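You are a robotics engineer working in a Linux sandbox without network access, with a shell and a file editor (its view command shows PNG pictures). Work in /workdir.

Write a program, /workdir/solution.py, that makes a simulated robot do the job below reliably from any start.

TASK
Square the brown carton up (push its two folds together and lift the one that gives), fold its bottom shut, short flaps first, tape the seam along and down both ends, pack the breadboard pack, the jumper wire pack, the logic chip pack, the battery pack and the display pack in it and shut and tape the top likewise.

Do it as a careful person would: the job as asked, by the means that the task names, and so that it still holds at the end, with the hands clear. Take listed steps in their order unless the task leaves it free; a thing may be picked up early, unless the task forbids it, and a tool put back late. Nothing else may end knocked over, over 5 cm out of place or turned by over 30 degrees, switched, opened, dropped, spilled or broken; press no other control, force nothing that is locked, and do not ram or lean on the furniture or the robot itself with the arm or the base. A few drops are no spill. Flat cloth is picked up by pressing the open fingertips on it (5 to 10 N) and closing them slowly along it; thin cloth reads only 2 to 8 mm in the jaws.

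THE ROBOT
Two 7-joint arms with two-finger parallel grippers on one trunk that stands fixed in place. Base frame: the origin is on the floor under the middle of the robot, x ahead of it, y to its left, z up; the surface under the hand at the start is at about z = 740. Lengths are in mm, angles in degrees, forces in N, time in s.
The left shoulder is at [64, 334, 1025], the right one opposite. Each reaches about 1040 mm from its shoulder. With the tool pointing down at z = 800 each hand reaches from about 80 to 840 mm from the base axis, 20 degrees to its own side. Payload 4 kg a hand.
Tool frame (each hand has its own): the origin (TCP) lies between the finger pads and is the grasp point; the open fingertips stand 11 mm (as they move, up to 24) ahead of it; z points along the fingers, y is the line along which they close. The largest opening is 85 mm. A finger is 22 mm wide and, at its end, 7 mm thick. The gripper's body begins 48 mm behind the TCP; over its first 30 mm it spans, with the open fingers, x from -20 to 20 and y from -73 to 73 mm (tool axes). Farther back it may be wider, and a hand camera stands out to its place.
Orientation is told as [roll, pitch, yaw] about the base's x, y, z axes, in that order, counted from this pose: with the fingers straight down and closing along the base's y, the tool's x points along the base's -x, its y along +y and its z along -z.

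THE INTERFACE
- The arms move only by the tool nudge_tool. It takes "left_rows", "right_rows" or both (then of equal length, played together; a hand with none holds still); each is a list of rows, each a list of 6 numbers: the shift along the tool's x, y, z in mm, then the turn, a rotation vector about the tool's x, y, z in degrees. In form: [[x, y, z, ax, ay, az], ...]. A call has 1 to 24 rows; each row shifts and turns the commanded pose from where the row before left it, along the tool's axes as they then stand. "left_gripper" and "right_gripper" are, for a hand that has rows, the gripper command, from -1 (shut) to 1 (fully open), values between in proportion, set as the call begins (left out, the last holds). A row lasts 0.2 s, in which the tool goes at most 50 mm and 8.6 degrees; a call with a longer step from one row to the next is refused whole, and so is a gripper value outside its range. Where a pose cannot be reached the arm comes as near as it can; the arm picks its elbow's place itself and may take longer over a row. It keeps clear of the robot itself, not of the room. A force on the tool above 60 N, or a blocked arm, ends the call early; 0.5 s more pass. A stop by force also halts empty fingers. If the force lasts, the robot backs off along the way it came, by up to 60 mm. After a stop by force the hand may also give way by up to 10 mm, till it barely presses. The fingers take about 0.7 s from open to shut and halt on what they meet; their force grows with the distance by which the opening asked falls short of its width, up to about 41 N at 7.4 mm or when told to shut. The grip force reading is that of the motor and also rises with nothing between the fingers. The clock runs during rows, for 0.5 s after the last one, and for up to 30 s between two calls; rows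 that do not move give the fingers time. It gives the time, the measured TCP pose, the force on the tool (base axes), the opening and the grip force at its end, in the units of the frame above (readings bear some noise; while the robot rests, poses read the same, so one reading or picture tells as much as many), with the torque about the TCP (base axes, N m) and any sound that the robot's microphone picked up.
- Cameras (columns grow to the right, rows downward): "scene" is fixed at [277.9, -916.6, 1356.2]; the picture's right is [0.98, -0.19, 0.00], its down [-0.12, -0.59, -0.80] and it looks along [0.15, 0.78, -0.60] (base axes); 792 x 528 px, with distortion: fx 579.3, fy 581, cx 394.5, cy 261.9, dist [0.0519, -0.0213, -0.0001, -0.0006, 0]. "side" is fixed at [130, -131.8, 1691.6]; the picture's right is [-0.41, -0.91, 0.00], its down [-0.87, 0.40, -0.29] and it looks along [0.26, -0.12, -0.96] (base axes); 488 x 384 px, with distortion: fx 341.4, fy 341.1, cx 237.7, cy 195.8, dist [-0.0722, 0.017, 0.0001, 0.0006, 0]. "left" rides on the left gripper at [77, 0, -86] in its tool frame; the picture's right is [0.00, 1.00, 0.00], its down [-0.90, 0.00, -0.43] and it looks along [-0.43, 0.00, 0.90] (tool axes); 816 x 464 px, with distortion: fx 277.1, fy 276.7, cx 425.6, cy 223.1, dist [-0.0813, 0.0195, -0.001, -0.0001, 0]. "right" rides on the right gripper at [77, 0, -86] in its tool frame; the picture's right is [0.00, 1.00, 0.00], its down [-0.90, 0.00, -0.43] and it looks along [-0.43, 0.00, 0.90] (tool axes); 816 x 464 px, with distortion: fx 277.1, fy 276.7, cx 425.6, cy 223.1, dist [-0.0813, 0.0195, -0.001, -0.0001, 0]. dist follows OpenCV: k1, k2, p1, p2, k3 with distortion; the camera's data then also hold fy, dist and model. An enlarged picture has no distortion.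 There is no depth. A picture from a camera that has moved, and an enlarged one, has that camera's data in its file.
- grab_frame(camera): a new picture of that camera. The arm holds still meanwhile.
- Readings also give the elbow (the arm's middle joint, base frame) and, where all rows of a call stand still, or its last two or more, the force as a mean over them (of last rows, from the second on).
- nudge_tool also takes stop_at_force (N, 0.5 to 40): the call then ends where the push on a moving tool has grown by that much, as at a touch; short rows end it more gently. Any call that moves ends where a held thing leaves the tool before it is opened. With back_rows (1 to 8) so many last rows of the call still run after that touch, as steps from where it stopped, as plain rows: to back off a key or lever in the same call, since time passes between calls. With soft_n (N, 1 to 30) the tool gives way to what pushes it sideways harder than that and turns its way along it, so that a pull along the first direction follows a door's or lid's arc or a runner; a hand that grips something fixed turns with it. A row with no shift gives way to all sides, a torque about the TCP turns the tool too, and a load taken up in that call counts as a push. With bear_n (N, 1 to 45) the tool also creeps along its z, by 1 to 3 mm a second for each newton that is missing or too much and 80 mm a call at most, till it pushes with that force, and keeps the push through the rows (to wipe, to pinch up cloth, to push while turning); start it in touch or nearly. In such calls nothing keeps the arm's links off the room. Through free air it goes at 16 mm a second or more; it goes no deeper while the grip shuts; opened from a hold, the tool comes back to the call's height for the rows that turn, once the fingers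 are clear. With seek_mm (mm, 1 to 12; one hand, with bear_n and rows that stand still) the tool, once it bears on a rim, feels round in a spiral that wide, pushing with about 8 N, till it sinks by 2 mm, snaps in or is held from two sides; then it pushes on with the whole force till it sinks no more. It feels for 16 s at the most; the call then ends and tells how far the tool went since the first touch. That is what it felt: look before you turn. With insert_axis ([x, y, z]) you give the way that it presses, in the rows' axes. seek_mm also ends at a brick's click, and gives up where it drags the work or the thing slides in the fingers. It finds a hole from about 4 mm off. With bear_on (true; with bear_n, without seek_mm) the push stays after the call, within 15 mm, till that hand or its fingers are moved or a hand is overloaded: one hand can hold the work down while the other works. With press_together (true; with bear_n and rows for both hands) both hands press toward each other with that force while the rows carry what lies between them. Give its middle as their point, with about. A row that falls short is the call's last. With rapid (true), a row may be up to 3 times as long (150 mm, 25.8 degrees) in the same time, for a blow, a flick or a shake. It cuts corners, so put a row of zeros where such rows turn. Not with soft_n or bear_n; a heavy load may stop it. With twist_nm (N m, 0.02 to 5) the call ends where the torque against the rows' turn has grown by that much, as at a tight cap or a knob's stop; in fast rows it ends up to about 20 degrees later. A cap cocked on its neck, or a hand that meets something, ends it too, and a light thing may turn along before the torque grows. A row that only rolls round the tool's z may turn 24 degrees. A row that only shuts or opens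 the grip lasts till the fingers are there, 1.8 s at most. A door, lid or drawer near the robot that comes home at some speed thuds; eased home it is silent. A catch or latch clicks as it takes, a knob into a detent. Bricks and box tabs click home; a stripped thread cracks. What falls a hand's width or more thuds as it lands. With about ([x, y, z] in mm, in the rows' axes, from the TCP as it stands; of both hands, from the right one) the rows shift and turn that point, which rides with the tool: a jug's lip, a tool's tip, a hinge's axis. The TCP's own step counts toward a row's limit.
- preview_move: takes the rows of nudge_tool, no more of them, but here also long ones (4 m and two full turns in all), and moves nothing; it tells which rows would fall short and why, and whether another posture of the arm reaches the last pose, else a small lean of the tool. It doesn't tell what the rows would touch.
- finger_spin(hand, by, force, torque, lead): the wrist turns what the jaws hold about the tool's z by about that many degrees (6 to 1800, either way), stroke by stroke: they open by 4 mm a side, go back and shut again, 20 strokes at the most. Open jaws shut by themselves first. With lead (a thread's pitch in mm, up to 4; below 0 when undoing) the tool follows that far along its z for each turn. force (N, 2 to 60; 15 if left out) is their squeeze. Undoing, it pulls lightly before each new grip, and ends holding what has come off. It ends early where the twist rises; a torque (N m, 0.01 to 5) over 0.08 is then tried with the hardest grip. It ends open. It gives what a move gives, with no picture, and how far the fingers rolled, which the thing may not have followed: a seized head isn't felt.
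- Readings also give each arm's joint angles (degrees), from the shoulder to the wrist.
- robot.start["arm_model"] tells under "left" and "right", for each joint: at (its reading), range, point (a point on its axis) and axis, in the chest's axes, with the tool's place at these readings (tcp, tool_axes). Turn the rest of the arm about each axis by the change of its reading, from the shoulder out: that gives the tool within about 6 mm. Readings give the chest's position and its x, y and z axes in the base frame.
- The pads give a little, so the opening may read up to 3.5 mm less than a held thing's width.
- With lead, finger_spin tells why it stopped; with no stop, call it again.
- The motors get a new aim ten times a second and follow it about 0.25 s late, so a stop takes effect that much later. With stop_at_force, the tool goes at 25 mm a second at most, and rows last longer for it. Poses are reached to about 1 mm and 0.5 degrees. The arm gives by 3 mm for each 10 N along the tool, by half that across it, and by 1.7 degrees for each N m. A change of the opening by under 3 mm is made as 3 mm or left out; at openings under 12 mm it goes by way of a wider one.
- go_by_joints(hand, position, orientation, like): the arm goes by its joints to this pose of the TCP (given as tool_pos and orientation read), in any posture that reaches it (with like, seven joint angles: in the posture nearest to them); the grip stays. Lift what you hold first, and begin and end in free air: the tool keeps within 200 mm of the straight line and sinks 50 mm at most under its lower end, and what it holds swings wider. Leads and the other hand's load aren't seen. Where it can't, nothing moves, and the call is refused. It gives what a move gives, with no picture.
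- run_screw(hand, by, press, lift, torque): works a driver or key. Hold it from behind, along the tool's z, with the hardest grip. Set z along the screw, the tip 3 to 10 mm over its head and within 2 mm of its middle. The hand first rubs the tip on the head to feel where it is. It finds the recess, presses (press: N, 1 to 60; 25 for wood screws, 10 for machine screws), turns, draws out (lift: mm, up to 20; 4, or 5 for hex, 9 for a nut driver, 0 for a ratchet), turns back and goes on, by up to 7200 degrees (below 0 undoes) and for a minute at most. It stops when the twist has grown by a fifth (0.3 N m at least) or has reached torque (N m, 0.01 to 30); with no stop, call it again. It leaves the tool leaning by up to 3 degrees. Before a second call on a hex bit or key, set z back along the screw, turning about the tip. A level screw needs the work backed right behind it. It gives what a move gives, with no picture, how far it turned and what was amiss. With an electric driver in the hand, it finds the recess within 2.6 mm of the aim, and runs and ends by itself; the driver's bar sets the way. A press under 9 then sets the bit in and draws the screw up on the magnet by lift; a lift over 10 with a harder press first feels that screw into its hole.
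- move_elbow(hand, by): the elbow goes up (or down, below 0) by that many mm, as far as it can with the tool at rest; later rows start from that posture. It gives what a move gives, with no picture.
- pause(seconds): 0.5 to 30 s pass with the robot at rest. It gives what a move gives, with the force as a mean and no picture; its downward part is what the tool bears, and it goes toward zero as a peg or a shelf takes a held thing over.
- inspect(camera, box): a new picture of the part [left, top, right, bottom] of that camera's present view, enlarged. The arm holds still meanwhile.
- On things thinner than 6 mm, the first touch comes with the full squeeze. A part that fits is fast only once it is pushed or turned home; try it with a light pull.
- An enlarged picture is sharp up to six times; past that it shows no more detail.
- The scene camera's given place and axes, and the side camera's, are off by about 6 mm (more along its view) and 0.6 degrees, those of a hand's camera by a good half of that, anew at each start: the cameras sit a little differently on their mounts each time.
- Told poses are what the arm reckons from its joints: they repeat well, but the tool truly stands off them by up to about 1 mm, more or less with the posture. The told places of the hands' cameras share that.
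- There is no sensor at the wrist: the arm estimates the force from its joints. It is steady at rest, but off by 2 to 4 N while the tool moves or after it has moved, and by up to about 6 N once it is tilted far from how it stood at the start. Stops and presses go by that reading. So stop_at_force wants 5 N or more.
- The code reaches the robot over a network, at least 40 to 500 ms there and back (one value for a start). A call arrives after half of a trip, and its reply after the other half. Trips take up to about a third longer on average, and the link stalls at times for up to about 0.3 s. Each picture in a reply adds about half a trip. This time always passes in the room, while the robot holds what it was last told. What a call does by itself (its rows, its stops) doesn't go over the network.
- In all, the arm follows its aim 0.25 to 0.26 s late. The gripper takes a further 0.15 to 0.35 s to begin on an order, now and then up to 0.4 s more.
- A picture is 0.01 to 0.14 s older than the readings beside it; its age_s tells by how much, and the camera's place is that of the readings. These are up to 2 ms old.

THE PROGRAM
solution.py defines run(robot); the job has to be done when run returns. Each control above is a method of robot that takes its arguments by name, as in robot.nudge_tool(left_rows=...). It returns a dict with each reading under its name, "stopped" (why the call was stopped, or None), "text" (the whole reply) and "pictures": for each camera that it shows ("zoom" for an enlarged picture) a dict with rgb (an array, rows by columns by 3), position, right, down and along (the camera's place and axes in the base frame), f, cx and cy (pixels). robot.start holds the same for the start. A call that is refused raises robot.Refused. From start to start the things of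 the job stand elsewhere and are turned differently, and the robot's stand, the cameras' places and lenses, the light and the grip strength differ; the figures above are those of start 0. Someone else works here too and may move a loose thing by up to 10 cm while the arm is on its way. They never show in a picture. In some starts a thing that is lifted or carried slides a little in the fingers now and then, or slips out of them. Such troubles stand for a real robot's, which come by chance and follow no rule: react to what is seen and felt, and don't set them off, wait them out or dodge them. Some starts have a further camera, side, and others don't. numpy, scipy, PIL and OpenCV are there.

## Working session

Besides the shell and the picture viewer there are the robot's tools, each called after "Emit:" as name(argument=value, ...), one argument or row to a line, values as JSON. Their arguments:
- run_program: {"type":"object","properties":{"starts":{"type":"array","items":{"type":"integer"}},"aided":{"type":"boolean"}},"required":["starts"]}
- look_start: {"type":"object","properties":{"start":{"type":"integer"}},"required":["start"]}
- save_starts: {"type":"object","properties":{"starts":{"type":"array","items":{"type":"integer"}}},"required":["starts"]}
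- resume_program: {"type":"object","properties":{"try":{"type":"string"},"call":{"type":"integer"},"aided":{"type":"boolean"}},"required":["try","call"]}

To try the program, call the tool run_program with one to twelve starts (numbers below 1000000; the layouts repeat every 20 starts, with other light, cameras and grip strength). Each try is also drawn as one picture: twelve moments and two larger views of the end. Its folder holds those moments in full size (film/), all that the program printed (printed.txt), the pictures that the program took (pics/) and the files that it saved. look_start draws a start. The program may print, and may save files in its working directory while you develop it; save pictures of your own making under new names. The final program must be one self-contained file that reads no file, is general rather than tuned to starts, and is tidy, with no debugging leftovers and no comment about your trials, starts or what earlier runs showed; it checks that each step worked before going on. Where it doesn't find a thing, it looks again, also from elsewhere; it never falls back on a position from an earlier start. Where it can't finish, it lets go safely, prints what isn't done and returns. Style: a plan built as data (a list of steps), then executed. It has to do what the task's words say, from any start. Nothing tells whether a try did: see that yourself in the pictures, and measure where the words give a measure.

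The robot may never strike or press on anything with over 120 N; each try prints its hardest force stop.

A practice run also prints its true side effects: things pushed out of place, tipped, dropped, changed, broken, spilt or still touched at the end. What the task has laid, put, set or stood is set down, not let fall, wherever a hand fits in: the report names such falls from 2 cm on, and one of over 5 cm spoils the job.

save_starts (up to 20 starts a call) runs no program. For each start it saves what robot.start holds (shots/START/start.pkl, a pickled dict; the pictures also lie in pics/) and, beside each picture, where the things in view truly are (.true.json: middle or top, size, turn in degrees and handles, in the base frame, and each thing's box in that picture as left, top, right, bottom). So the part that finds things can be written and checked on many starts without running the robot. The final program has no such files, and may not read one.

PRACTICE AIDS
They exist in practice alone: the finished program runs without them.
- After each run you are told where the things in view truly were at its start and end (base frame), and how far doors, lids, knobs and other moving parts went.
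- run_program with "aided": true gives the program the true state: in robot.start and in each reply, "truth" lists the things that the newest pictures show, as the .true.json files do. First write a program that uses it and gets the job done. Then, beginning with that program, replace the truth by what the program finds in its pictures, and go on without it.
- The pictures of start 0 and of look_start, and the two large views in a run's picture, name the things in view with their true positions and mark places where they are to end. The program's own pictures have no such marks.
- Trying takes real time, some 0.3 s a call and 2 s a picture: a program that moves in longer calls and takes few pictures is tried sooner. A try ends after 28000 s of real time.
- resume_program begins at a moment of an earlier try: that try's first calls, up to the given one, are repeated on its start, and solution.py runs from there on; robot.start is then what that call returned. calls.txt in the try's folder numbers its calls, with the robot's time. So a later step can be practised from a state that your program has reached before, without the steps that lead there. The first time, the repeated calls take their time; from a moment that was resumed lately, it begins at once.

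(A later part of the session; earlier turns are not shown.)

```bash
cd /workdir && sed -n 1,420p src/d_job.py
```

```text
# ---------------------------------------------------------------- the job

ACROSS = -12.0          # the carton's yaw with a short flap by each hand
WATCH = -70.0           # the way that the left camera faces while it looks at the carton
ELSEWHERE = np.array([(0, 0), (-60, 60), (50, -50)])     # shifts of a camera that has not found a thing
FREE = TABLE + 260      # above this the hands are clear of everything
TRIES = 5               # for each step
ELBOW_OUT = 35          # the swing from which the left arm can turn the carton over
SQUARING = np.array([   # the walls' angle, the push, the hands' leans, the right tips' depth and their press
    (2, 22, 0, 0, 6, 0), (4, 25, 0, 0, 6, 0), (7, 22, 0, 0, 6, 0), (12, 16, 0, 0, 6, 0), (20, 10, 0, 0, 6, 0),
    (30, 6, 0, 0, 6, 0), (45, 2, 8, 4, 9, 0), (60, 2, 15, 10, 12, 0), (75, 2, 22, 15, 15, 0), (90, 2, 28, 24, 17, 0),
    (100, 1, 30, 42, 18, 5), (110, 1, 30, 47, 19, 9), (120, 1, 30, 47, 20, 9)], float)


def taping_yaw(place):
    """The carton's yaw at which the right arm reaches its far end and the gun's handle passes the shoulder."""
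    return -56 - 0.15 * (place[0] - 420) + 0.17 * (place[1] + 240)


def camera_over(place, height, facing=0., lean=15.):
    """The pose that has a hand's camera this high over a place of the table; at a lean of 25 it looks straight down."""
    axes = attitude(facing, lean, facing + 180)
    return T(np.r_[place[:2], TABLE + height] - axes @ CAMERA_AT, axes)


def stretch(hand, pose):
    """How far the wrist is from the shoulder."""
    return norm(at(pose, [0, 0, -WRIST]) - SHOULDER[hand])


def within_reach(hand, pose):
    """A pose in free air, shifted level so that the arm is neither stretched nor has its wrist over the shoulder."""
    way = at(pose, [0, 0, -WRIST]) - SHOULDER[hand]
    far = norm(way[:2])
    return T(way * [1, 1, 0] * (np.clip(far, 370, np.sqrt(700 ** 2 - way[2] ** 2)) / far - 1)) @ pose


def straightened(flat, share=1.):
    """The frame of the flat carton, turned about its middle toward a yaw at which both arms can square it."""
    yaw = heading(flat[:3, 0])
    return flat @ T([0, -75, 0], Rz(share * (np.clip(yaw, -8, 22) - yaw))) @ T([0, 75, 0])


def handle_lean(gun):
    """The lean with which the right hand can take a gun that lies like this, without the elbow folding up."""
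    return next((lean for lean in range(GUN_LEAN, 0, -4) if stretch('right', gun @ gun_grip(lean + 5)) > 258), 0)


def over_gun(gun):
    return raised(gun @ gun_grip(15), 170)


def between(a, b, share):
    """A pose on the way from a to b, which differ by a shift and a turn about the upright."""
    turn = heading((b[:3, :3] @ a[:3, :3].T)[:, 0])
    return T(a[:3, 3] + share * (b[:3, 3] - a[:3, 3]), Rz(share * turn) @ a[:3, :3])


class Job:
    def __init__(self, robot):
        self.arms = Arms(robot)
        self.eyes = Eyes(self.arms)
        self.front = self.side = None       # the table's front and right edges
        self.place = None                   # where the carton is worked on
        self.carton = self.tray = self.gun = None
        self.rivals = []                    # other models of the carton, until it has been measured again
        self.doubted = np.zeros(3)          # where it stood when it last seemed to have been moved
        self.gun_home = self.gun_rest = None    # where the gun belongs, and where it lies between uses
        self.grip = None                    # the right hand's pose in the frame of the gun that it holds
        self.packs = {}                     # where each was last seen
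        self.taken_from = None              # the left hand's pose when it took the pack that is being packed
        self.packed = []

    # ------------------------------------------------------------ looking

    def survey(self):
        """Find the table's edges, the tray, the flat carton and the gun, and choose the work place."""
        arms, eyes = self.arms, self.eyes
        for shift in ELSEWHERE:
            arms.fly('right', camera_over(shift + [520, -560], 420))
            arms.fly('left', camera_over(shift + [480, -130], 420))
            self.front, self.side, self.tray, self.carton, self.gun = found = eyes.survey()
            if all(thing is not None for thing in found):
                break
        else:
            raise Trouble('the table, the tray, the carton and the gun were not all found')
        self.place = np.array([np.clip(self.front + 140, 385, 480), min(-235, box(self.tray, TRAY)[..., 1].min() - 135)])

    def look_at_carton(self):
        """Measure the carton, by its model or by a rival if that fits better, and return its top."""
        arms, eyes = self.arms, self.eyes
        if eyes.just_looked():
            return self.carton.top()
        for shift in np.r_[ELSEWHERE[:1], ELSEWHERE]:
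            carton = self.carton
            middle, height = carton.frame[:2, 3] + shift, carton.highest() - TABLE + 250
            if carton.skew < -80:
                hand = 'right'
                arms.go(left=camera_over(middle + [0, 300], 300), lw=OPEN)
                arms.go(right=camera_over(middle, 280), rw=OPEN)
            else:
                hand, ahead, lying = 'left', Rz(WATCH)[:2, 0], carton.frame[2, 0] > 0.9
                if not arms.holding['right']:
                    arms.go(right=camera_over(middle + 300 * ahead, height - 20, WATCH, -10))
                arms.go(left=camera_over(middle - (160 if lying else 25) * ahead, height, WATCH, 40 if lying else 25),
                        lw=OPEN)
            found = eyes.carton(hand, [carton, *self.rivals])
            if found is not None:
                self.carton, self.rivals = found, []
                if norm(found.frame[:2, 3] - carton.frame[:2, 3]) < 45:
                    return found.top()
        raise Trouble('the carton was not found')

    def expect(self, carton, *others):
        """Measure the carton, which should have become like this model but may have stayed as it was."""
        self.carton, self.rivals = carton, [self.carton, *others]
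        self.look_at_carton()
        return self.carton

    def check_unmoved(self):
        """Raise an alarm if the carton seems moved, unless it was found unmoved here after such an alarm."""
        place = self.carton.frame[:3, 3]
        if norm(place - self.doubted) > 4 and self.eyes.carton_has_moved(self.carton):
            self.doubted = place
            raise Trouble('the carton seems to have been moved')

    def look_at_gun(self):
        """Find the gun from where the right hand is, else from elsewhere."""
        gun = self.eyes.gun(self.gun)
        for shift in ELSEWHERE:
            if gun is None:
                self.arms.go(right=camera_over(self.gun[:2, 3] + shift, 340))
                gun = self.eyes.gun(self.gun)
        if gun is None:
            raise Trouble('the tape gun was not found')
        self.gun = gun

    def look_at_pack(self, name):
        """Find a pack from where the left hand is, else from over the tray."""
        pack = self.eyes.pack(name, self.packs[name][:3, 3], 110, self.tray) if name in self.packs else None
        for shift in ELSEWHERE:
            if pack is None:
                self.arms.go(left=camera_over(self.tray[:2, 3] + shift, 370, lean=20), lw=OPEN)
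                pack = self.eyes.pack(name, self.tray[:3, 3], 280, self.tray)
        if pack is None:
            raise Trouble('the %s was not found' % name)
        self.packs[name] = pack

    # ------------------------------------------------------------ getting clear

    def below_free_air(self, hand):
        """How far a hand has to rise to be clear of everything, with the gun if it holds that."""
        pose = self.arms.aimed[hand]
        if hand == 'right' and self.arms.holding[hand]:
            return FREE - 70 - box(pose @ inv(self.grip), GUN_SIZE)[..., 2].min()
        return FREE - pose[2, 3]

    def retreat(self):
        """Draw both hands back and up into free air. A held pack goes back to where it lay; the gun is kept."""
        arms = self.arms
        arms.bearing.clear()
        for hand in HANDS:
            arms.take_stock(hand)
        with suppress(Trouble):
            arms.move(**{h[0] + 'w': max(arms.opening(h) + 6, 30) for h in HANDS if not arms.holding[h]}, wait=3)
        low = [h for h in HANDS if self.below_free_air(h) > 0]
        for rise in (False, True):
            goals = {h: raised(arms.aimed[h], self.below_free_air(h)) if rise else arms.aimed[h] @ T([0, 0, -25]) for h in low}
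            with suppress(Trouble):
                if goals:
                    arms.move(**goals, step=25)
        with suppress(Trouble):
            if arms.holding['left']:
                self.set_pack_down(self.taken_from, self.high_over(self.taken_from))

    def let_go(self):
        """Put the gun back where it belongs, and leave the hands clear."""
        with suppress(Trouble):
            self.put_gun_back()
        self.retreat()

    # ------------------------------------------------------------ squaring

    def make_room(self):
        """Lay the gun further right if it is in the way, and slide the flat carton clear of the tray."""
        left_side = [(v, 136 if abs(v) <= 30 else 106, 0) for v in range(-120, 121, 10)]
        right_side = [(v, -297 if abs(v) <= 70 else -258, 0) for v in range(-120, 121, 10)]

        def swept(flat, side):
            return np.array([at(straightened(flat, share), side) for share in (0, 0.5, 1)])

        for attempt in range(4):
            self.look_at_carton()
            flat = goal = self.carton.ground()
            tight = distance_to(self.tray, TRAY, swept(flat, left_side)) < 10
            while tight and distance_to(self.tray, TRAY, swept(goal, left_side)) < 18:
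                goal = T([0, -2, 0]) @ goal
            in_the_way = (distance_to(self.gun, GUN_SIZE, swept(goal, right_side)) < 3 or handle_lean(self.gun) < GUN_LEAN
                          or distance_to(self.gun, GUN_SIZE, np.r_[self.place, TABLE]) < 220)
            if in_the_way and self.gun_rest is None:
                self.move_gun(T([min(self.gun[0, 3], self.front + 200), min(self.gun[1, 3], self.side + 75), self.gun[2, 3]]))
            elif tight:
                self.slide_flat(flat, goal)
            else:
                return
        raise Trouble('the flat carton did not slide clear of the tray')

    def slide_flat(self, flat, goal):
        """Press the carton down, along its walls' arc if it is a little open, and drag it."""
        arms, skew = self.arms, self.carton.skew
        presses = [tips_at([0, 75 - 150 * cos(angle), 150 * sin(angle) + 4 * CARD - 10], attitude(0), OPEN)
                   for angle in np.arange(2, max(3, 89 + skew), 8)]
        arms.go(left=camera_over(self.carton.frame[:2, 3] + [0, 300], 300))
        arms.go(right=raised(flat @ presses[-1], 45), rw=OPEN)
        self.check_unmoved()
        arms.move(right=[flat @ press for press in presses[::-1]], step=8)
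        dev.note('pressed')  #dev
        arms.move(right=T([0, -4, 0]) @ goal @ presses[0], step=6)
        dev.note('slid')  #dev
        arms.move(right=[goal @ press for press in presses] + [raised(goal @ presses[-1], 70)], step=25)
        self.carton = lying_carton(goal, skew)

    def square_carton(self):
        """Push the folds together, lift the right one, and bend the walls well past square so that they stay."""
        arms = self.arms
        self.look_at_carton()
        if self.carton.skew < -45:
            self.make_room()
        found, start = self.carton.ground(), max(2., 89 + self.carton.skew)
        flat = straightened(found) if start < 30 else found
        slide = np.clip(flat[1, 3] + 260, 75, 140) if start < 30 else 0

        def shift(angle):
            return slide * max((cos(angle) - cos(start)) / 0.8, -1)

        def model(skew):
            return lying_carton(flat @ T([0, shift(89 + skew), 0]), skew)

        def stage(angle, push):
            numbers = [np.interp(angle, SQUARING[:, 0], column) for column in SQUARING.T[1:]]
            return [numbers[0] if push is None else push] + numbers[1:]

        def stop(angle, push=None, frame=flat):
            push, lean = stage(angle, push)[:2]
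            corner = [0, 106 - push + shift(angle) + 3 * sin(angle), 1.5 + 2 * FINGER * sin(lean)]
            return frame @ T(corner, Rx(-lean)) @ tips_at([0, FINGER, 0], attitude(90), 44)

        def lift(angle, push=None, frame=flat):
            push, _, lean, low, press = stage(angle, push)
            fold = [0, -105 + shift(angle) - (151 - press) * cos(angle) + push - 1.5 * sin(angle),
                    8 + (150 - press) * sin(angle - 2 * cos(min(angle, 90))) - 3 * sin(angle)]
            return frame @ T(fold, Rx(-lean)) @ tips_at([0, -FINGER, -low], attitude(-90), 44)

        def both(stages, **options):
            if stages:
                arms.move(left=[stop(*each) for each in stages], right=[lift(*each) for each in stages], **options)

        left, right = stop(start, -7, found), lift(start, -8, found)
        arms.go(left=raised(left, 150), right=raised(right, 150), lw=44, rw=44)
        arms.move(left=raised(left, 25), right=raised(right, 25), step=35)
        self.check_unmoved()
        if arms.move(left=left, right=right, step=6, stop_at_force=12):
            raise Trouble('the fingers did not get down beside the folds')
        dev.note('down')  #dev
        if start < 30:
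            both([(start, 5, straightened(found, share)) for share in (0, 0.25, 0.5, 0.75, 1)], step=6)
        dev.note('straight')  #dev
        self.carton, *self.rivals = (model(skew) for skew in (-60, FLAT, -30, 0))
        both([(start,)] + [(angle,) for angle in SQUARING[:, 0] if start < angle <= 30], step=5)
        dev.note('a30')  #dev
        if start < 45:
            both([(45,)], step=8)
            dev.note('a45')  #dev
            if (arms.give('left') - arms.give('right')) @ flat[:3, 1] > 22:
                both([(30, 3), (12, 3), (start, 3), (start, -7)], step=8)
                self.carton, *self.rivals = model(FLAT), model(-60)
                raise Trouble('the flat carton has not opened')
        both([(angle,) for angle in SQUARING[:, 0] if max(start, 45) < angle <= 100], step=12, turn=6)
        dev.note('a100')  #dev
        out = arms.aimed['left'] @ T([18, 0, -15])
        arms.move(left=out, right=lift(110), step=6)
        dev.note('a110')  #dev
        arms.keep_pressing('right')
        arms.move(left=[T(flat[:3, :3] @ [0, 60, 50]) @ out, T(flat[:3, :3] @ [0, 190, 130]) @ out], step=25)
        dev.note('alone')  #dev
        arms.move(right=[lift(120), lift(130)], step=8)
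        dev.note('a130')  #dev
        arms.move(right=raised(lift(138), -14), step=4, stop_at_force=8)
        dev.note('a135')  #dev
        arms.pause(7)
        arms.move(right=[raised(lift(angle, 0), 2) for angle in (125, 115, 105, 95)]
                  + [lift(90, -15), raised(lift(90, -30), 60)], step=15)
        dev.note('released')  #dev
        if self.expect(*(lying_carton(flat @ T([0, shift(90), 0]), skew) for skew in (0, -30, -60))).skew < -8:
            raise Trouble('the carton has not stayed square')

    # ------------------------------------------------------------ turning the carton

    def stand_carton(self, upright, *how):
        """Turn the carton a quarter over, so that its flaps are on top (upright) or at the side."""
        for attempt in range(2):
            self.look_at_carton()
            if (self.carton.frame[2, 2] > 0.9) == upright:
                return
            if attempt == 0:
                self.tumble(*how)
        raise Trouble('the carton has not turned over')

    def tumble(self, walls, yaw, inward=0., aside=0., turn=90.):
        """Clamp two opposite walls between the hands, turn the carton and set it on the work place.

        walls: 0 for the long ones, 1 for the ends; inward: how far from the middle toward the open end
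        the hands take hold; aside: how far to the right of the work place.
        """
        arms, carton = self.arms, self.carton
        axis = carton.frame[:3, walls] * np.sign(carton.frame[1, walls])
        start, start_yaw = carton.frame[:3, 3], heading(axis) - 90
        turned = Rz(-start_yaw) @ carton.frame[:3, :3]

        def carrier(share, clear=0.):
            axes = Rz(start_yaw + share * (yaw - start_yaw)) @ Ry(turn * share)
            place = start[:2] + share * (self.place - [0, aside] - start[:2])
            return T(np.r_[place, carton.rest_height(axes @ turned) + clear], axes)

        def clamp(hand, gap):
            out = np.array([0, SIDE[hand], 0])
            axes = Ry(-18 if hand == 'left' else -33) @ attitude(-90 * SIDE[hand], 55, 90 * SIDE[hand])
            return touching(out * ((WIDTH, LENGTH)[walls] + CARD + gap) - inward * turned[:, 2], out, axes, 40)

        def both(stages, **options):
            arms.move(**{h: [frame @ clamp(h, gap) for frame, gap in stages] for h in HANDS}, **options)

        after = carton.moved_to(carrier(1) @ T(rotation=turned))
        above = carton.highest() - start[2] + 20
        arms.fly('left', carrier(0, above + 100) @ clamp('left', 35), ELBOW_OUT)
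        both([(carrier(0, above), 35), (carrier(0), 25)], lw=40, rw=40)
        self.check_unmoved()
        both([(carrier(0), 4), (carrier(0), -9)], step=12)
        dev.note('clamped')  #dev
        self.rivals = [after]
        both([(carrier(0, 20), -9)], step=15)
        both([(carrier(share, 20), -9) for share in np.linspace(0, 1, 10)[1:]], step=25, turn=6)
        dev.note('turned')  #dev
        self.carton, self.rivals = after, [carton]
        both([(carrier(1, 5), -9), (carrier(1), -9)], step=8)
        both([(carrier(1), 3), (carrier(1, 20), 22)], step=12)
        dev.note('set')  #dev
        both([(carrier(1, after.highest() - after.frame[2, 3] + 20), 35)])

    def turn_carton(self, wanted=None):
        """Slide the carton by one long flap to the work place, and turn it to the yaw wanted, or for taping."""
        arms, wanted = self.arms, wanted or taping_yaw(self.place)
        top, goal = self.look_at_carton(), T(np.r_[self.place, self.carton.top()[2, 3]], Rz(wanted))
        for attempt in range(3):
            if self.is_placed(wanted):
                return
            carton = self.carton
            pinch = T([WIDTH - 55 * sin(carton.flaps[1]), WIDTH * sin(carton.skew), 55 - CARD], attitude(90))
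            arms.move(left=T([0, 100, 0]) @ arms.aimed['left'], right=raised(top @ pinch, 70), rw=50)
            self.check_unmoved()
            if arms.move(right=top @ pinch, step=25):
                raise Trouble('the fingers did not get round the flap')
            arms.move(rw=0, wait=4)
            dev.note('pinched')  #dev
            way = [between(top, goal, share) @ raised(pinch, 2) for share in np.linspace(0, 1, 6)]
            arms.move(right=way + [goal @ pinch], step=15, turn=5)
            arms.move(rw=40, wait=3)
            arms.move(right=raised(goal @ pinch, 80))
            self.carton = carton._replace(frame=goal @ T([0, 0, -LID]))
            top = self.look_at_carton()
        if not self.is_placed(wanted):
            raise Trouble('the carton does not stay at the work place')

    def is_placed(self, yaw, slack=1.):
        frame = self.carton.frame
        return norm(frame[:2, 3] - self.place) < 15 * slack and abs(wrap(heading(frame[:3, 0]) - yaw)) < 4 * slack

    # ------------------------------------------------------------ flaps

    def fold_short_flaps(self, bend):
        """Both hands push the short flaps in past level at once, and hold them till they have set."""
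        arms = self.arms
        self.look_at_carton()
        if self.carton.flaps[2] >= 45:
            return
        self.turn_carton(ACROSS)
        top = self.carton.top()

        def pose(hand, fold, gap=0.):
            side = SIDE[hand]
            out = np.array([0, side, 0.])
            normal = out * cos(fold) + UP * sin(fold)
            point = [0, side * LENGTH, SHORT_HINGE - LID] + 55 * (UP * cos(fold) - out * sin(fold)) + normal * (CARD + gap)
            return top @ touching(point, normal, attitude(90 * side, 12, 90 * side), 0)

        def both(folds, gap=0., lift=0., **options):
            arms.move(**{h: [raised(pose(h, f, gap), lift) for f in folds] for h in HANDS}, **options)

        both([0], 18, 70, lw=0, rw=0)
        self.check_unmoved()
        both([0], 18)
        both(np.linspace(0, bend, 10), step=12)
        dev.note('bent')  #dev
        arms.pause(12)
        both(np.linspace(bend, 60, 5), step=20)
        both([55], 10, 80)
        if self.expect(self.carton.folded(0, 0, 0.6 * bend)).flaps[2] < 30:
            raise Trouble('the short flaps have not stayed in')

    def fold_long_flaps(self):
        """The right hand keeps the short flaps level while the left folds its flap; then the right folds its own."""
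        arms = self.arms
        self.look_at_carton()
        if min(self.carton.flaps[:2]) >= 35:
            return
        self.turn_carton()
        top = self.carton.top()

        def bridge(height):
            return top @ tips_at([50, 0, SHORT_HINGE - LID + CARD + height], attitude(0), OPEN)
```

```bash
cd /workdir && sed -n 420,790p src/d_job.py; cat src/e_run.py src/z_dev.py
```

```text
            return top @ tips_at([50, 0, SHORT_HINGE - LID + CARD + height], attitude(0), OPEN)

        def on_edge(fold, gap=0.):
            lean = np.interp(fold, [0, 50], [24, 40])
            edge = np.array([-WIDTH + FLAP * sin(fold) - CARD * cos(fold), 20, FLAP * cos(fold) + CARD * (sin(fold) - 1)])
            slope = min(lean, 90 - fold)
            heel = edge - 14 * np.array([cos(slope), 0, sin(slope)]) + [0, 0, gap]
            axes = attitude(0, lean, 180)
            return top @ tips_at(heel + FINGER * axes[:, 0], axes, 60)

        def outside(fold, gap=0.):
            normal = np.array([cos(fold), 0, sin(fold)])
            point = np.array([WIDTH - 55 * sin(fold), 10, 55 * cos(fold) - CARD]) + normal * (CARD + gap)
            return top @ touching(point, normal, attitude(0, 28, 0), 60)

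        start = self.carton.flaps[0]
        arms.move(left=on_edge(start, 50), right=bridge(130), lw=60, rw=OPEN)
        self.check_unmoved()
        arms.move(left=on_edge(start, 8), right=bridge(35), step=30)
        arms.move(right=bridge(-2), step=12)
        dev.note('bridge')  #dev
        arms.move(left=[on_edge(max(start, fold), gap) for fold, gap in ((0, -5), (10, -6), (20, -6))], step=6)
        dev.note('n20')  #dev
        arms.move(left=[on_edge(max(start, 35), -5), on_edge(50, -4)], step=8)
        dev.note('n50')  #dev
        arms.keep_pressing('left')
        arms.move(right=[bridge(60), bridge(110)], step=30)
        arms.move(left=[on_edge(65, -4), on_edge(80, -4), on_edge(90, -11)], right=raised(outside(0, 20), 50), rw=60, step=12)
        arms.keep_pressing('left')
        dev.note('n90')  #dev
        arms.move(right=[outside(0, 20), outside(0, 5)], step=25)
        arms.move(right=[outside(fold) for fold in (0, 10, 20, 35)] + [outside(50, -1), outside(68, -3)], step=8)
        dev.note('f68')  #dev
        arms.keep_pressing('right')
        arms.move(left=[on_edge(90), on_edge(75), on_edge(60), on_edge(45), on_edge(40, 30)], step=15)
        arms.move(right=[outside(80, -4), outside(90, -6)], step=8)
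        dev.note('f90')  #dev
        arms.pause(5)
        arms.move(right=[outside(75), outside(60), outside(45), raised(outside(40), 40)], step=15)
        if min(self.expect(*(self.carton.folded(*long, 88) for long in ((48, 48), (48, 8), (8, 48)))).flaps[:2]) < 35:
            raise Trouble('the long flaps have not stayed in')

    # ------------------------------------------------------------ packing

    def pack(self, name):
        """Take a pack across its width and set it on its stack in the carton."""
        arms, pack = self.arms, PACKS[name]
        width, height = pack.size[1:]
        lean, facing, along = ((0, -90, 35), (15, 90, -53))[pack.stack]
        if not self.packed or self.eyes.carton_has_moved(self.carton):
            self.turn_carton(ACROSS)
        floor = CARD - SHORT_HINGE + sum(PACKS[other].size[2] for other in self.packed if PACKS[other].stack == pack.stack)
        goal = self.carton.frame @ tips_at([0, along, floor + 7], attitude(facing, lean, facing), width)

        def is_in():
            arms.go(left=self.hover(goal))
            return self.eyes.pack(name, at(self.carton.frame, [0, along, floor + height / 2]), 50) is not None

        if self.taken_from is None or not is_in():
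            self.take_pack(name, tips_at([0, 0, 7 - height / 2], attitude(0, lean, 0), width))
            way = [within_reach('left', pose) for pose in arms.level_way('left', self.high_over(goal))]
            arms.move(left=way + [self.hover(goal)])
            self.check_unmoved()
            self.set_pack_down(goal, self.hover(goal))
            if not is_in():
                print('The %s was set down in the carton, but is not seen to lie level there.' % name)
        self.packed.append(name)
        self.taken_from = None

    def hover(self, pose, clear=35):
        """The pose, raised to just above the carton's flaps."""
        return raised(pose, self.carton.highest() + clear - pose[2, 3])

    def high_over(self, pose):
        return within_reach('left', self.hover(pose, 58))

    def take_pack(self, name, grip):
        arms, width = self.arms, PACKS[name].size[1]

        def awkward(pose):
            roll = abs(wrap(heading(pose[:3, 0]) - arms.outward('left', pose)))
            room = min(distance_to(self.carton.frame, (2 * WIDTH, 2 * LENGTH), at(pose, HAND)),
                       self.front + 430 - at(pose, HAND)[:, 0].max())
            return (roll / 20 + max(roll - 165, 0) * 9 + max(25 - room, 0) + max(stretch('left', pose) - 640, 0)
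                    - 25 * arms.is_near('left', raised(pose, 55)))

        def best_hold():
            return min((self.packs[name] @ T(rotation=Rz(turn)) @ grip for turn in (0, 180)), key=awkward)

        if name not in self.packs:
            self.look_at_pack(name)
        arms.go(left=self.high_over(best_hold()), lw=width + 14)
        self.look_at_pack(name)
        hold = best_hold()
        for attempt in range(3):
            if not arms.is_near('left', hold, 300, 30):
                arms.move(left=self.high_over(hold))
            arms.move(left=raised(hold, 55))
            self.look_at_pack(name)
            hold = best_hold()
            if arms.is_near('left', raised(hold, 55)):
                break
        else:
            raise Trouble('the %s was not found at rest' % name)
        arms.move(left=raised(hold, 28), step=20)
        if arms.move(left=hold, step=6, stop_at_force=9) and arms.pose('left')[2, 3] > hold[2, 3] + 4:
            self.draw_pack_clear(name, inv(self.packs[name]) @ hold)
            raise Trouble('the fingers did not get down beside the %s' % name)
        arms.move(lw=0, wait=4)
        dev.note('grip ' + name)  #dev
        if abs(arms.opening('left') - width + 1) > 5:
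            raise Trouble('the fingers did not close on the %s' % name)
        arms.holding['left'], self.taken_from = width, hold
        arms.move(left=raised(hold, 40), step=12)
        arms.move(left=self.high_over(hold), step=35)

    def draw_pack_clear(self, name, grip):
        """Press on a pack and slide it to the nearest spot that leaves room for the fingers beside it."""
        arms, (_, width, height) = self.arms, PACKS[name].size
        arms.move(left=raised(arms.aimed['left'], 90), step=25)
        self.packs.clear()
        for other in PACKS:
            if other not in self.packed:
                self.look_at_pack(other)
        pack = self.packs[name]
        body = at(pack, along_edges(box(T(), PACKS[name].size)[-1:], 8)[0].reshape(-1, 3))
        fingers = at(pack, [(x, side * (width / 2 + out), 0) for x in (-16, -5, 5, 16) for out in (7, 16) for side in (-1, 1)])
        in_tray = distance_to(self.tray, TRAY, pack[:3, 3]) < 0
        others = [(pose, PACKS[other].size) for other, pose in self.packs.items() if other != name]
        others += [] if in_tray else [(self.tray, TRAY)]

        def merit(shift):
            points = np.r_[fingers + shift, body + shift, body + shift / 2]
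            room = min([4] + [distance_to(pose, size, points) for pose, size in others])
            rim = (TRAY[:2] / 2 - abs(at(inv(self.tray), body + shift)[:, :2])).min() if in_tray else 9
            return room + min(rim - 6, 0) - 0.08 * norm(shift)

        shift = max(np.mgrid[-48:49:4, -48:49:4, :1].reshape(3, -1).T, key=merit)
        dev.note('drag', shift, merit(shift), merit(0 * shift))  #dev
        if shift.any():
            press = pack @ touching([0, 0, height / 2 - 4], UP, grip[:3, :3], width - 18)
            arms.go(left=self.high_over(press), lw=width - 18)
            arms.move(left=raised(press, 25))
            arms.move(left=press, step=6)
            dev.note('press')  #dev
            arms.move(left=T(shift * (1 + 3 / norm(shift))) @ press, step=4)
            dev.note('dragged')  #dev
            arms.move(left=raised(arms.aimed['left'], 60), step=20)
            self.packs[name] = T(shift) @ pack

    def set_pack_down(self, goal, above):
        arms, width = self.arms, self.arms.holding['left']
        arms.move(left=arms.level_way('left', above) + [raised(goal, 45), raised(goal, 20)], step=25)
        arms.move(left=raised(goal, -8), step=3, stop_at_force=6)
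        dev.note('set', f1(arms.pose('left')[:3, 3] - goal[:3, 3]))  #dev
        arms.holding['left'] = 0
        arms.move(lw=width + 8, wait=3)
        arms.move(left=[raised(goal, 40), above], step=35)

    # ------------------------------------------------------------ the tape gun

    def take_gun(self, lean=GUN_LEAN, lift=200):
        arms, grip = self.arms, gun_grip(lean)
        if arms.holding['right']:
            return
        arms.go(right=over_gun(self.gun), rw=50)
        self.look_at_gun()
        for attempt in range(3):
            arms.go(right=raised(self.gun @ grip, 60))
            closer = self.eyes.gun(self.gun)
            self.gun = self.gun if closer is None else closer
            if arms.is_near('right', raised(self.gun @ grip, 60)):
                break
        if self.gun_home is None:
            self.gun_home = self.gun
        arms.move(right=raised(self.gun @ grip, 35), step=20)
        if arms.move(right=self.gun @ grip, step=6, stop_at_force=12):
            raise Trouble('the fingers did not get down beside the handle')
        arms.move(rw=0, wait=5)
        if not 17 < arms.opening('right') < 27:
            raise Trouble('the fingers did not close on the handle')
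        arms.holding['right'], self.grip = 22, grip
        arms.move(right=raised(self.gun @ grip, 30), step=12)
        arms.move(right=raised(self.gun @ grip, lift), step=30)
        dev.note('gun')  #dev

    def check_grip(self):
        """Measure how the gun sits in the fingers."""
        grip = self.eyes.grip(self.grip)
        if grip is not None:
            self.grip = grip
        if grip is None or grip_lean(grip) > GUN_LEAN + 14:
            raise Trouble('the tape gun has turned in the fingers')

    def lay_gun(self, where):
        """Lower the gun till it touches. If it hangs nose down, let it down the rest of the way round its nose."""
        arms = self.arms

        def sag():
            return max(grip_lean(self.grip) - handle_lean(where) - 8, 0)

        def propped(angle):
            return where @ nodded(NOSE_AT, angle) @ nodded(HANDLE_AT, sag() - angle) @ self.grip

        height = max(40, arms.aimed['right'][2, 3] - where[2, 3])
        arms.move(right=[raised(propped(0), height), raised(propped(0), min(height, 200))])
        grip = self.eyes.grip(self.grip)
        if grip is not None:
            self.grip = grip
            arms.move(right=[raised(propped(sag()), rise) for rise in (40, 20)], step=30)
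        arms.move(right=raised(propped(0), -8), step=4, stop_at_force=7)
        left_over = arms.pose('right')[2, 3] - propped(0)[2, 3]
        dev.note('laid', f1([left_over, sag()]))  #dev
        if left_over > 10:
            angle = np.degrees(np.arcsin(min(left_over / 185, 1)))
            arms.move(right=[raised(arms.aimed['right'], 10), raised(propped(angle), 10)], step=20)
            arms.move(right=[propped(a) for a in np.linspace(angle, -3, 8)], step=5, stop_at_force=15)
            dev.note('eased', f1([arms.pose('right')[2, 3] - propped(0)[2, 3]]))  #dev
        arms.holding['right'], self.gun = 0, where
        arms.move(rw=50, wait=4)
        arms.move(right=[raised(arms.aimed['right'], 60), over_gun(where)], step=35)
        self.look_at_gun()

    def gun_lies_at(self, where):
        off = step_between(where, self.gun)
        return not self.arms.holding['right'] and norm(off[:3]) < 20 and norm(off[3:]) < 12

    def move_gun(self, where):
        self.take_gun(min(handle_lean(self.gun), handle_lean(where)), 40)
        self.lay_gun(where)
        self.gun_rest = where

    def put_gun_down(self):
        rest = self.gun_home if self.gun_rest is None else self.gun_rest
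        if self.arms.holding['right']:
            self.lay_gun(rest)
        else:
            self.look_at_gun()
        self.see_gun_to(rest)

    def put_gun_back(self):
        if self.arms.holding['right']:
            self.put_gun_down()
        elif self.gun_home is not None:
            self.look_at_gun()
        self.see_gun_to(self.gun_home)

    def see_gun_to(self, where):
        if where is not None and not self.gun_lies_at(where):
            self.move_gun(where)
            if not self.gun_lies_at(where):
                raise Trouble('the tape gun does not lie in its place')

    def tape_seam(self):
        """Roll the tape up the far end, along the seam and down the near end, while the left hand holds."""
        arms = self.arms
        if arms.holding['right']:
            self.put_gun_down()
        self.look_at_carton()
        if not self.is_placed(taping_yaw(self.place)):
            self.tumble(0, taping_yaw(self.place) + 90, turn=0)
        self.take_gun()
        arms.fly('right', T([40, 0, 0]) @ raised(self.gun @ self.grip, 200))
        self.check_grip()
        top = self.look_at_carton()
        if not self.is_placed(taping_yaw(self.place), 1.5):
            raise Trouble('the carton is not at the work place')

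        def straddle(height):
            axes = attitude(36, 36, 216)
            return top @ tips_at(np.array([3, -45, height]) + FINGER * axes[:, 0], axes, OPEN)

        def anchor(height, x=-58):
            axes = attitude(0, 45, 180)
            return top @ tips_at(np.array([x, 0, height]) + FINGER * axes[:, 0], axes, OPEN)

        def roll(*stages, **options):
            arms.move(right=[top @ gun_upright(*stage) @ self.grip for stage in stages], **options)

        def beside(u):
            return top @ T([150, 0, 60], Ry(-35)) @ gun_upright(u, 0, -25) @ self.grip

        def against_end(free, depth):
            """Where the roller, which was sent to u = free, has to be sent to press on the end wall there."""
            lag = at(inv(top) @ arms.pose('right') @ inv(self.grip), ROLLER_AT)[1] - free
            return np.sign(free) * (end - depth) - lag

        end = LENGTH + CARD + ROLLER
        arms.move(left=straddle(70))
        self.check_unmoved()
        arms.move(left=[straddle(45), straddle(-12)], step=12)
        arms.keep_pressing('left')
        dev.note('straddle')  #dev
        arms.move(right=beside(110))
        roll((end + 10, 30, -5), (end + 12, 5, -3))
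        self.check_grip()
        arms.sounds.clear()
        roll((end + 8, -TAB, 1), step=25)
        dev.note('free')  #dev
        far = against_end(end + 8, 11)
        roll((far, -TAB, 1), step=5, wait=1)
        dev.note('wall')  #dev
        roll((far, -8, 1), step=8)
        dev.note('up')  #dev
        roll((end - 8, 4, 1), (end - 11, 10, 0), (end - 20, 9.5, 0), (end - 30, 7, 0), step=4)
        dev.note('corner')  #dev
        roll((37, 6, -5), step=10)
        dev.note('half')  #dev
        if not any('rip' in sound for sound in arms.sounds):
            raise Trouble('the tape has not caught')
        arms.keep_pressing('right')
        arms.move(left=straddle(40), step=20)
        arms.move(left=[T(top[:3, :3] @ [-80, -10, 0]) @ straddle(50), anchor(40, -75), anchor(10)], step=35)
        arms.move(left=anchor(-13), step=8)
        arms.keep_pressing('left')
        self.check_grip()
        dev.note('anchor')  #dev
        roll((-10, 6, -15), (-60, 5, -38), (-104, 5, -55), step=10, turn=4)
        dev.note('end')  #dev
        roll((10 - end, 7, -55), (2 - end, 5, -55), (-end - 10, 2, -55), (-end - 10, -9, -55), step=4)
        dev.note('out')  #dev
        near = against_end(-end - 10, 10)
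        roll((near, -9, -55), step=4, wait=1)
        dev.note('over')  #dev
        roll((near, -TAB, -55), step=6)
        dev.note('down')  #dev
        roll((near - 6, -TAB, -42), (-1 - end, -TAB, -25), step=6, turn=3)
        dev.note('cut')  #dev
        roll((-end - 30, -TAB, -20), step=15)
        roll((-end - 35, 30, -25, 12), step=25)
        arms.move(left=[anchor(10), anchor(90, -110)], step=30)
        arms.move(right=beside(-end))
        dev.note('away')  #dev
        arms.move(right=T([40, 0, 0]) @ raised(self.gun @ self.grip, 200))
        arms.go(right=arms.aimed['right'])
        if min(self.expect(self.carton.folded(90, 90, 90)).flaps[:2]) < 65:
            raise Trouble('the tape does not hold the flaps shut')
        self.carton = self.carton.folded(90, 90, 90)
        self.check_tape()

    def check_tape(self):
        """Look for the tape on the seam and, from beyond each end, on that end."""
        top = self.carton.top()
        for side in (0, -1, 1):
            if side:
                self.arms.move(left=camera_over(at(top, [0, 190 * side, 0]), top[2, 3] - TABLE + 190, WATCH, 25))
            if not self.eyes.tape(top, side):
                raise Trouble('the tape is missing on the %s' % ('seam', 'far end', 'near end')[side])


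def plan():
    """The steps of the job: what each does, the method that does it and that method's arguments."""
    def shut(end, bend):
        return [('fold the short %s flaps' % end, Job.fold_short_flaps, bend),
                ('fold the long %s flaps' % end, Job.fold_long_flaps),
                ('tape the %s' % end, Job.tape_seam),
                ('put the tape gun down', Job.put_gun_back if end == 'top' else Job.put_gun_down)]

    return [('find the things', Job.survey),
            ('square the carton up', Job.square_carton),
            ('stand it bottom up', Job.stand_carton, True, 1, -10),
            *shut('bottom', 125),
            ('turn the carton on its end', Job.stand_carton, False, 0, -7),
            ('turn the carton on its bottom', Job.stand_carton, True, 0, -2, 18, 35),
            *[('pack the %s' % name, Job.pack, name) for name in PACKS],
            *shut('top', 103)]


def carry_out(job, what, method, *arguments):
    """Do one step. After a trouble the hands draw back and the step begins anew. Tells whether it got done."""
    for attempt in range(TRIES):
        try:
            method(job, *arguments)
            return True
        except (Trouble, ValueError, IndexError, cv2.error) as trouble:
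            print('Could not %s: %s.' % (what, trouble))
            dev.trouble(trouble)  #dev
            job.retreat()
    return False


def run(robot):
    job, steps = Job(robot), plan()
    dev.begin(job)  #dev
    for number, step in enumerate(steps):
        if not dev.step(number, step[0]): continue  #dev
        if not carry_out(job, *step):
            job.let_go()
            print('Not done: %s.' % '; '.join(rest[0] for rest in steps[number:]))
            return
    dev.log('DONE t%.0f calls %d pics %d' % (job.arms.now['t'], dev.n, dev.pics))  #dev
    print('The carton is packed, and taped at the bottom and at the top.')
import pickle, copy, traceback
np.set_printoptions(precision=1, suppress=True, linewidth=170)
def f1(v): return '('+','.join('%.1f'%x for x in v)+')'
class Dev:
    dry=False
    def __init__(s): s.n=0; s.truth={}; s.fresh=set(); s.static={}; s.kept=[]; s.end='bottom'; s.zooms=True; s.lastq={}; s.first=0; s.last=99; s.k=0; s.pics=0
    def log(s,*a):
        with open('log.txt','a') as f: f.write(' '.join(str(x) for x in a)+'\n')
    def eat(s,r):
        s.fresh=set()
        for t in r.get('truth',[]) or []: s.truth[t['name']]=t; s.fresh.add(t['name'])
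    def called(s,arms,name,r):
        s.n+=1; s.eat(r)
        if name=='grab_frame':
            s.pics+=1; s.lastpic=list(r['pictures'])[0]
            if s.lastpic!='scene': s.handnow={k:v for k,v in r.items() if k not in('pictures','truth','arm_model','text')}; s.handtruth={n:s.truth[n] for n in s.fresh}; s.handpic=(s.n,s.lastpic)
        if name in('nudge_tool','go_by_joints') and not s.dry:
            for h in HANDS:
                q=np.array(r[h+'_joint angles']); print(s.n,h[0],*q.round().astype(int),file=open('joints.txt','a')); m=min((np.array([175,126,175,145,175,117,175])-abs(q)).min(),q[3]-2)
                if (m<4 or q[5]<0) and norm(q-s.lastq.get(h,0))>40: s.log('  J#%d'%s.n,h,q.round().astype(int)); s.lastq[h]=q
        for l in r['text'].split('\n'):
            k=l.split(':')[0]
            if l and not any(k.endswith(x) for x in ('tool_pos','orientation','wrist_force','moment','opening','gripper_force','joint angles','elbow','chest position','chest axes','mean force','stops so far',"tool's z of")) and k!='t' and name in('nudge_tool','go_by_joints','pause'):
                s.log('  TXT#%d'%s.n,l[:200].replace("the force on the tool changed by as much as was asked; the commanded pose now lies on the row's line, as far along as the tool got",'touch'))
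    def cs(s):
        o=[]
        for n in sorted(s.fresh):
            t=s.truth[n]
            if n=='brown carton': o.append('C(%d,%d,%d)y%d t%d'%(*t['centre'],t['yaw'],t['tilt']))
            elif n.startswith('brown carton') and 'now' in t:
                k=''.join(w[0] for w in n.split()[2:])
                if k in('bw','rw') or (k=='lw' and abs(t['now']-90)<1.5): continue
                if abs(t['now'])>=1.5 and abs(t['now']-90)>=1: o.append(k+'=%d'%round(t['now']))
        return ' '.join(o)
    def note(s,tag,*extra):
        if s.dry: return
        a=s.job.arms; R=s.job.carton.frame[:3,:3].T if s.job.carton is not None and s.job.carton.frame[2,2]>.9 else np.eye(3)
        o='%s #%d t%.0f'%(tag,s.n,a.now['t'])
        for h in HANDS: o+=' |%s d%s F%s w%.0f'%(h[0],f1(R@a.give(h)),'('+','.join('%.0f'%x for x in R@a.force(h))+')',a.opening(h))
        if a.holding['right']: o+=' M%.2f'%(R@a.now['right_moment'])[0]+' R'+f1(at(inv(s.job.carton.top())@a.pose('right')@inv(s.job.grip),ROLLER_AT))
        s.log(o,'|',s.cs(),*extra)
    def zoom(s,top,size=480,c='scene'):
        if s.dry or not s.zooms: return
        a=s.job.arms; pic=s.job.eyes.scene; z=norm(top[:3,3]-pic.pose[:3,3]); u,v=pic.pixels(top[:3,3])[0]; w=size/z*pic.lens[0,0]/2
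        W,H=pic.size; hh=w*H/W
        u=np.clip(u,min(w,W/2),max(W-w,W/2)); v=np.clip(v,min(hh,H/2),max(H-hh,H/2))
        a.call('inspect',camera=c,box=[int(max(0,u-w)),int(max(0,v-hh)),int(min(W,u+w)),int(min(H,v+hh))])
    def seen(s,kind,x):
        T_=s.handtruth; o=''
        if kind=='carton':
            guesses,fits,best=x; c=fits[best][0]; x=([tuple(g) for g in guesses],[(tuple(f[0]),*f[1:]) for f in fits],best)
            o='%d of %s'%(best,' '.join('%.2f/%.2f'%f[1:] for f in fits))+' at %s yaw %.1f moved %s skew %.1f flaps %s'%(f1(c.frame[:2,3]),heading(c.frame[:3,1])-90 if abs(c.frame[2,1])<.5 else heading(c.frame[:3,0]),f1((c.frame-guesses[0].frame)[:2,3]),c.skew,c.flaps.round())
            W=[T_.get(n) for n in('brown carton','brown carton back wall','brown carton left wall','brown carton right wall')]
            for a,b in (W[:2],W[2:]):
                if a and b: o+=' err %s'%f1(c.frame[:3,3]-np.add(a['centre'],b['centre'])/2); break
        elif kind=='gun':
            t=T_.get('red tape gun'); o='None' if x is None else f1(x[:2,3])+' %.0f'%heading(x[:3,0])+(' err %s %.1f'%(f1(x[:2,3]-t['centre'][:2]),heading(x[:3,0])-t['yaw']) if t else '')
        elif kind=='grip': o='None' if x[1] is None else f1(at(gun_grip(32)@inv(x[1]),ROLLER_AT)-ROLLER_AT)+' lean %.1f'%norm(lean_and_facing(x[1])[0])
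        elif kind=='pack':
            t=T_.get(x[0]); f=x[2]; o=x[0][:5]+(' None' if f is None else ' %s off %s'%(f1(f[:3,3]),f1(f[:3,3]-x[1]))+(' err %s %.1f'%(f1(f[:3,3]-t['centre']),wrap(heading(f[:3,0])-t['yaw']-90,180)) if t else ''))+' %s'%np.round(dev_rim[1:],2).tolist()
        elif kind=='tape': o='%d %.2f %s'%(x[1],x[2],np.round(dev_rim[1],2).tolist())
        elif kind=='moved':
            if x<40: return
            o=x
        else: o=np.round(np.hstack([np.nan if v is None else v for v in x]),2).tolist()
        s.log('  %s #%d'%(kind,s.n),o)
        s.kept.append(dict(kind=kind,x=x,pic=s.handpic,now=s.handnow,truth=T_,mounts=dict(s.job.eyes.mounts),k=s.k)); pickle.dump(s.kept,open('seen.pkl','wb'))
    def save(s,k):
        j=s.job; d={a:b for a,b in j.__dict__.items() if a not in('arms','eyes','carton')}
        st=dict(job=d,carton=j.carton and tuple(j.carton),holding=j.arms.holding,end=s.end,n=s.n,k=k,eyes={a:b for a,b in j.eyes.__dict__.items() if a in('mounts','fitted')})
        pickle.dump(st,open('state_%d.pkl'%k,'wb'))
    def load(s,blob):
        import base64,zlib; st=pickle.loads(zlib.decompress(base64.b64decode(blob))); j=s.job; j.__dict__.update(st['job']); j.arms.holding=st['holding']; s.end=st['end']; s.n=st['n']; j.eyes.__dict__.update(st['eyes'])
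        if st['carton']: j.carton=Carton(*st['carton'])
        j.eyes.scene=View(j.arms.picture('scene')); s.first=st['k']
    def begin(s,job):
        s.job=job; s.dry=type(job.arms.robot).__name__=='Dry'; s.eat(job.arms.now); setup(job)
    def step(s,k,what):
        if s.first<=k<=s.last:
            s.k=k
            if not s.dry: s.save(k)
            s.log('== %d %s (after call %d, t%.0f)'%(k,what,s.n,s.job.arms.now['t'])); return True
    def trouble(s,e):
        s.log('TROUBLE',e,[f.name+':%d'%f.lineno for f in traceback.extract_tb(e.__traceback__)][1:]); s.note('trouble',s.job.arms.now['left_joint angles'],s.job.arms.now['right_joint angles'])
        if s.dry: raise SystemExit
        s.job.arms.picture('scene')
dev=Dev()
def setup(job): pass
```

```bash
cd /workdir && sed -n '/== 17/,$p' runs/062_start114/log.txt | cut -c1-200 | head -30; echo; sed -n '/== 5/,$p' runs/062_start127/log.txt | cut -c1-200 | head -30; ls runs/062_start114/pics | tail -30 | grep png | tr '\n' ' '; ls runs/062_start127/pics | grep png | tail -30| tr '\n' ' '; cat dev/mont.py dev/v_calls.py
```

```text
== 17 put the tape gun down (after call 380, t708)
  TXT#381 heard: thud
  TXT#381 stopped in row 2 (right hand): the held thing left the tool; the commanded pose is now the measured one
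TROUBLE the right hand lost what it held ['put_gun_back:1583', 'put_gun_down:1576', 'lay_gun:1546', 'move:265', 'check_holds:286']
trouble #381 t709 |l d(0.0,0.0,0.0) F(-0,-0,1) w85 |r d(0.0,0.0,0.0) F(1,2,2) w0 |  [-1.5, 56.9, -73.4, 88.2, 59.5, 52.2, -9.4] [-63.9, 10.2, -2.2, 122.0, -45.4, 44.2, 99.7]
  gun #386 None
  gun #388 None
  gun #390 None
  gun #393 None
TROUBLE the tape gun was not found ['put_gun_back:1585', 'look_at_gun:1056']
trouble #393 t720 |l d(-0.5,0.9,-0.1) F(-1,-2,1) w85 |r d(0.1,-0.2,0.2) F(0,1,0) w30 |  [-3.6, 51.4, -79.7, 82.2, 52.2, 61.8, -4.2] [-45.5, 15.9, 1.4, 103.4, -15.0, 51.0, 55.4]
  gun #398 None
  gun #400 None
  gun #402 None
  gun #405 None
TROUBLE the tape gun was not found ['put_gun_back:1585', 'look_at_gun:1056']
trouble #405 t729 |l d(-0.0,-0.1,-0.2) F(-0,-1,2) w85 |r d(-0.8,-0.4,-0.2) F(2,1,0) w36 |  [-5.5, 51.1, -80.7, 84.1, 52.2, 61.4, -4.5] [-44.6, 15.9, 2.4, 103.4, -15.1, 51.3, 55.1]
  gun #410 None
  gun #412 None
  gun #414 None
  gun #417 None
TROUBLE the tape gun was not found ['put_gun_back:1585', 'look_at_gun:1056']
trouble #417 t738 |l d(0.3,0.2,-0.1) F(-0,-0,2) w85 |r d(0.1,-0.1,0.8) F(0,1,-1) w42 |  [-7.2, 50.3, -80.8, 85.7, 51.2, 60.6, -4.0] [-45.3, 15.9, 0.9, 103.1, -13.8, 51.2, 53.7]
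  gun #422 None
  gun #424 None
  gun #426 None
  gun #429 None
TROUBLE the tape gun was not found ['put_gun_back:1585', 'look_at_gun:1056']
trouble #429 t748 |l d(-0.4,-0.2,0.2) F(-0,1,2) w85 |r d(0.5,0.3,1.1) F(2,1,0) w48 |  [-9.0, 49.9, -81.9, 87.4, 51.2, 60.3, -4.2] [-44.3, 15.8, 2.2, 103.2, -14.3, 51.1, 54.1]
  gun #434 None

== 5 tape the bottom (after call 120, t243)
  gun #122 (432.6,-715.3) -1
  gun #124 (432.5,-714.8) -1
gun #129 t261 |l d(-0.1,0.5,-0.1) F(2,1,3) w85 |r d(0.1,-1.0,-0.7) F(1,-2,-6) w22 M0.02 R(517.2,-113.2,58.8) | 
  TXT#130 stopped (right hand): the held thing left the tool; the commanded pose is now the measured one
  grip #131 None
TROUBLE the tape gun has turned in the fingers ['tape_seam:1604', 'check_grip:1533']
trouble #131 t263 |l d(-0.3,0.5,0.1) F(1,-0,2) w85 |r d(0.0,0.0,0.0) F(1,-1,-2) w0 M0.21 R(538.7,-78.7,63.1) |  [48.7, 27.7, -16.9, 67.2, 5.2, 61.1, 6.5] [-63.1, 26.0, 0.3, 96.6, -39.2, 48.4, 87.3]
  carton #138 0 of 0.90/0.94 at (383.6,-274.0) yaw -56.7 moved (-0.2,-0.3) skew -1.5 flaps [50. 51. 88. 88.]
  gun #141 None
  gun #143 None
  gun #145 None
  gun #147 None
TROUBLE the tape gun was not found ['tape_seam:1602', 'take_gun:1507', 'look_at_gun:1056']
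trouble #147 t278 |l d(0.0,-0.3,-0.3) F(2,1,2) w85 |r d(0.9,0.1,-0.9) F(-0,0,-2) w50 |  [48.8, 27.1, -17.0, 68.6, 5.2, 60.3, 6.2] [-50.0, 32.8, 10.9, 76.6, -20.5, 64.7, 66.9]
  carton #154 0 of 0.92/0.95 at (383.8,-274.1) yaw -56.7 moved (0.2,-0.1) skew -1.5 flaps [50. 51. 88. 88.]
  gun #157 None
  gun #159 None
  gun #161 None
  gun #163 None
TROUBLE the tape gun was not found ['tape_seam:1602', 'take_gun:1507', 'look_at_gun:1056']
trouble #163 t293 |l d(-0.1,0.0,0.2) F(1,1,3) w85 |r d(-0.2,0.1,0.2) F(-2,0,-2) w50 |  [48.6, 27.4, -17.1, 68.0, 4.8, 60.9, 6.3] [-51.5, 32.4, 8.2, 77.1, -19.0, 64.0, 65.3]
  carton #170 0 of 0.90/0.94 at (384.1,-274.2) yaw -56.7 moved (0.3,-0.1) skew -1.5 flaps [50. 51. 88. 88.]
  gun #173 None
  gun #175 None
  gun #177 None
  gun #179 None
TROUBLE the tape gun was not found ['tape_seam:1602', 'take_gun:1507', 'look_at_gun:1056']
trouble #179 t310 |l d(0.2,-0.0,-0.2) F(2,1,1) w85 |r d(-0.4,-0.7,1.4) F(-1,-0,-5) w50 |  [48.6, 27.5, -17.1, 67.9, 4.8, 61.0, 6.3] [-52.1, 32.2, 7.9, 77.3, -19.3, 63.8, 66.0]
  carton #186 0 of 0.90/0.95 at (384.1,-274.2) yaw -56.7 moved (0.0,-0.0) skew -1.5 flaps [50. 51. 88. 88.]
435_scene.png 439_right.png 441_right.png 443_right.png 446_right.png 447_scene.png 451_right.png 453_right.png 455_right.png 458_right.png 459_scene.png 463_right.png 465_right.png 467_right.png 470_right.png 164_right.png 166_right.png 168_right.png 170_right.png 171_scene.png 177_left.png 178_scene.png 180_right.png 182_right.png 184_right.png 186_right.png 187_scene.png 193_left.png 194_scene.png 196_right.png 198_right.png 200_right.png 202_right.png 203_scene.png 209_left.png 210_scene.png 212_right.png 214_right.png 216_right.png 218_right.png 219_scene.png 223_right.png 225_right.png 227_right.png 229_right.png #!/usr/bin/env python3
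"""mont.py out cols width files..."""
import sys, cv2, numpy as np, os
out,cols,w=sys.argv[1],int(sys.argv[2]),int(sys.argv[3])
ims=[]
for f in sys.argv[4:]:
    im=cv2.imread(f)
    im=cv2.resize(im,(w,int(im.shape[0]*w/im.shape[1])),interpolation=cv2.INTER_AREA)
    cv2.putText(im,os.path.basename(f)[:-4],(4,16),0,0.5,(0,255,255),1,cv2.LINE_AA)
    ims.append(im)
while len(ims)%cols: ims.append(np.zeros((10,w,3),np.uint8))
rows=[]
for i in range(0,len(ims),cols):
    h=max(m.shape[0] for m in ims[i:i+cols])
    rows.append(np.hstack([np.pad(m,((0,h-m.shape[0]),(0,0),(0,0))) for m in ims[i:i+cols]]))
cv2.imwrite(out,np.vstack(rows))
"""v_calls RUN n,n,... [width]"""
from v_moved import *
d='/workdir/runs/'+sys.argv[1]; F=files(d); sel=[min(F,key=lambda m:abs(m-int(n))) for n in sys.argv[2].split(',')]; W=int(sys.argv[3]) if len(sys.argv)>3 else 560
ims=[cv2.resize(cv2.imread(F[n]),(W,W*6//10)) for n in sel]
for im,n in zip(ims,sel): cv2.putText(im,str(n),(5,20),0,.7,(0,255,255),2)
if len(ims)%2 and len(ims)>1: ims.append(0*ims[0])
cv2.imwrite('/workdir/view/a.png',np.vstack([np.hstack(ims[i:i+2]) for i in range(0,len(ims),2)]))
```

```bash
cd /workdir && ./py dev/v_calls.py 062_start114 388,390,393,394 700 && cp view/a.png view/b.png && ./py dev/v_calls.py 062_start127 132,143,145,147 700
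```

```text
(no output)
```

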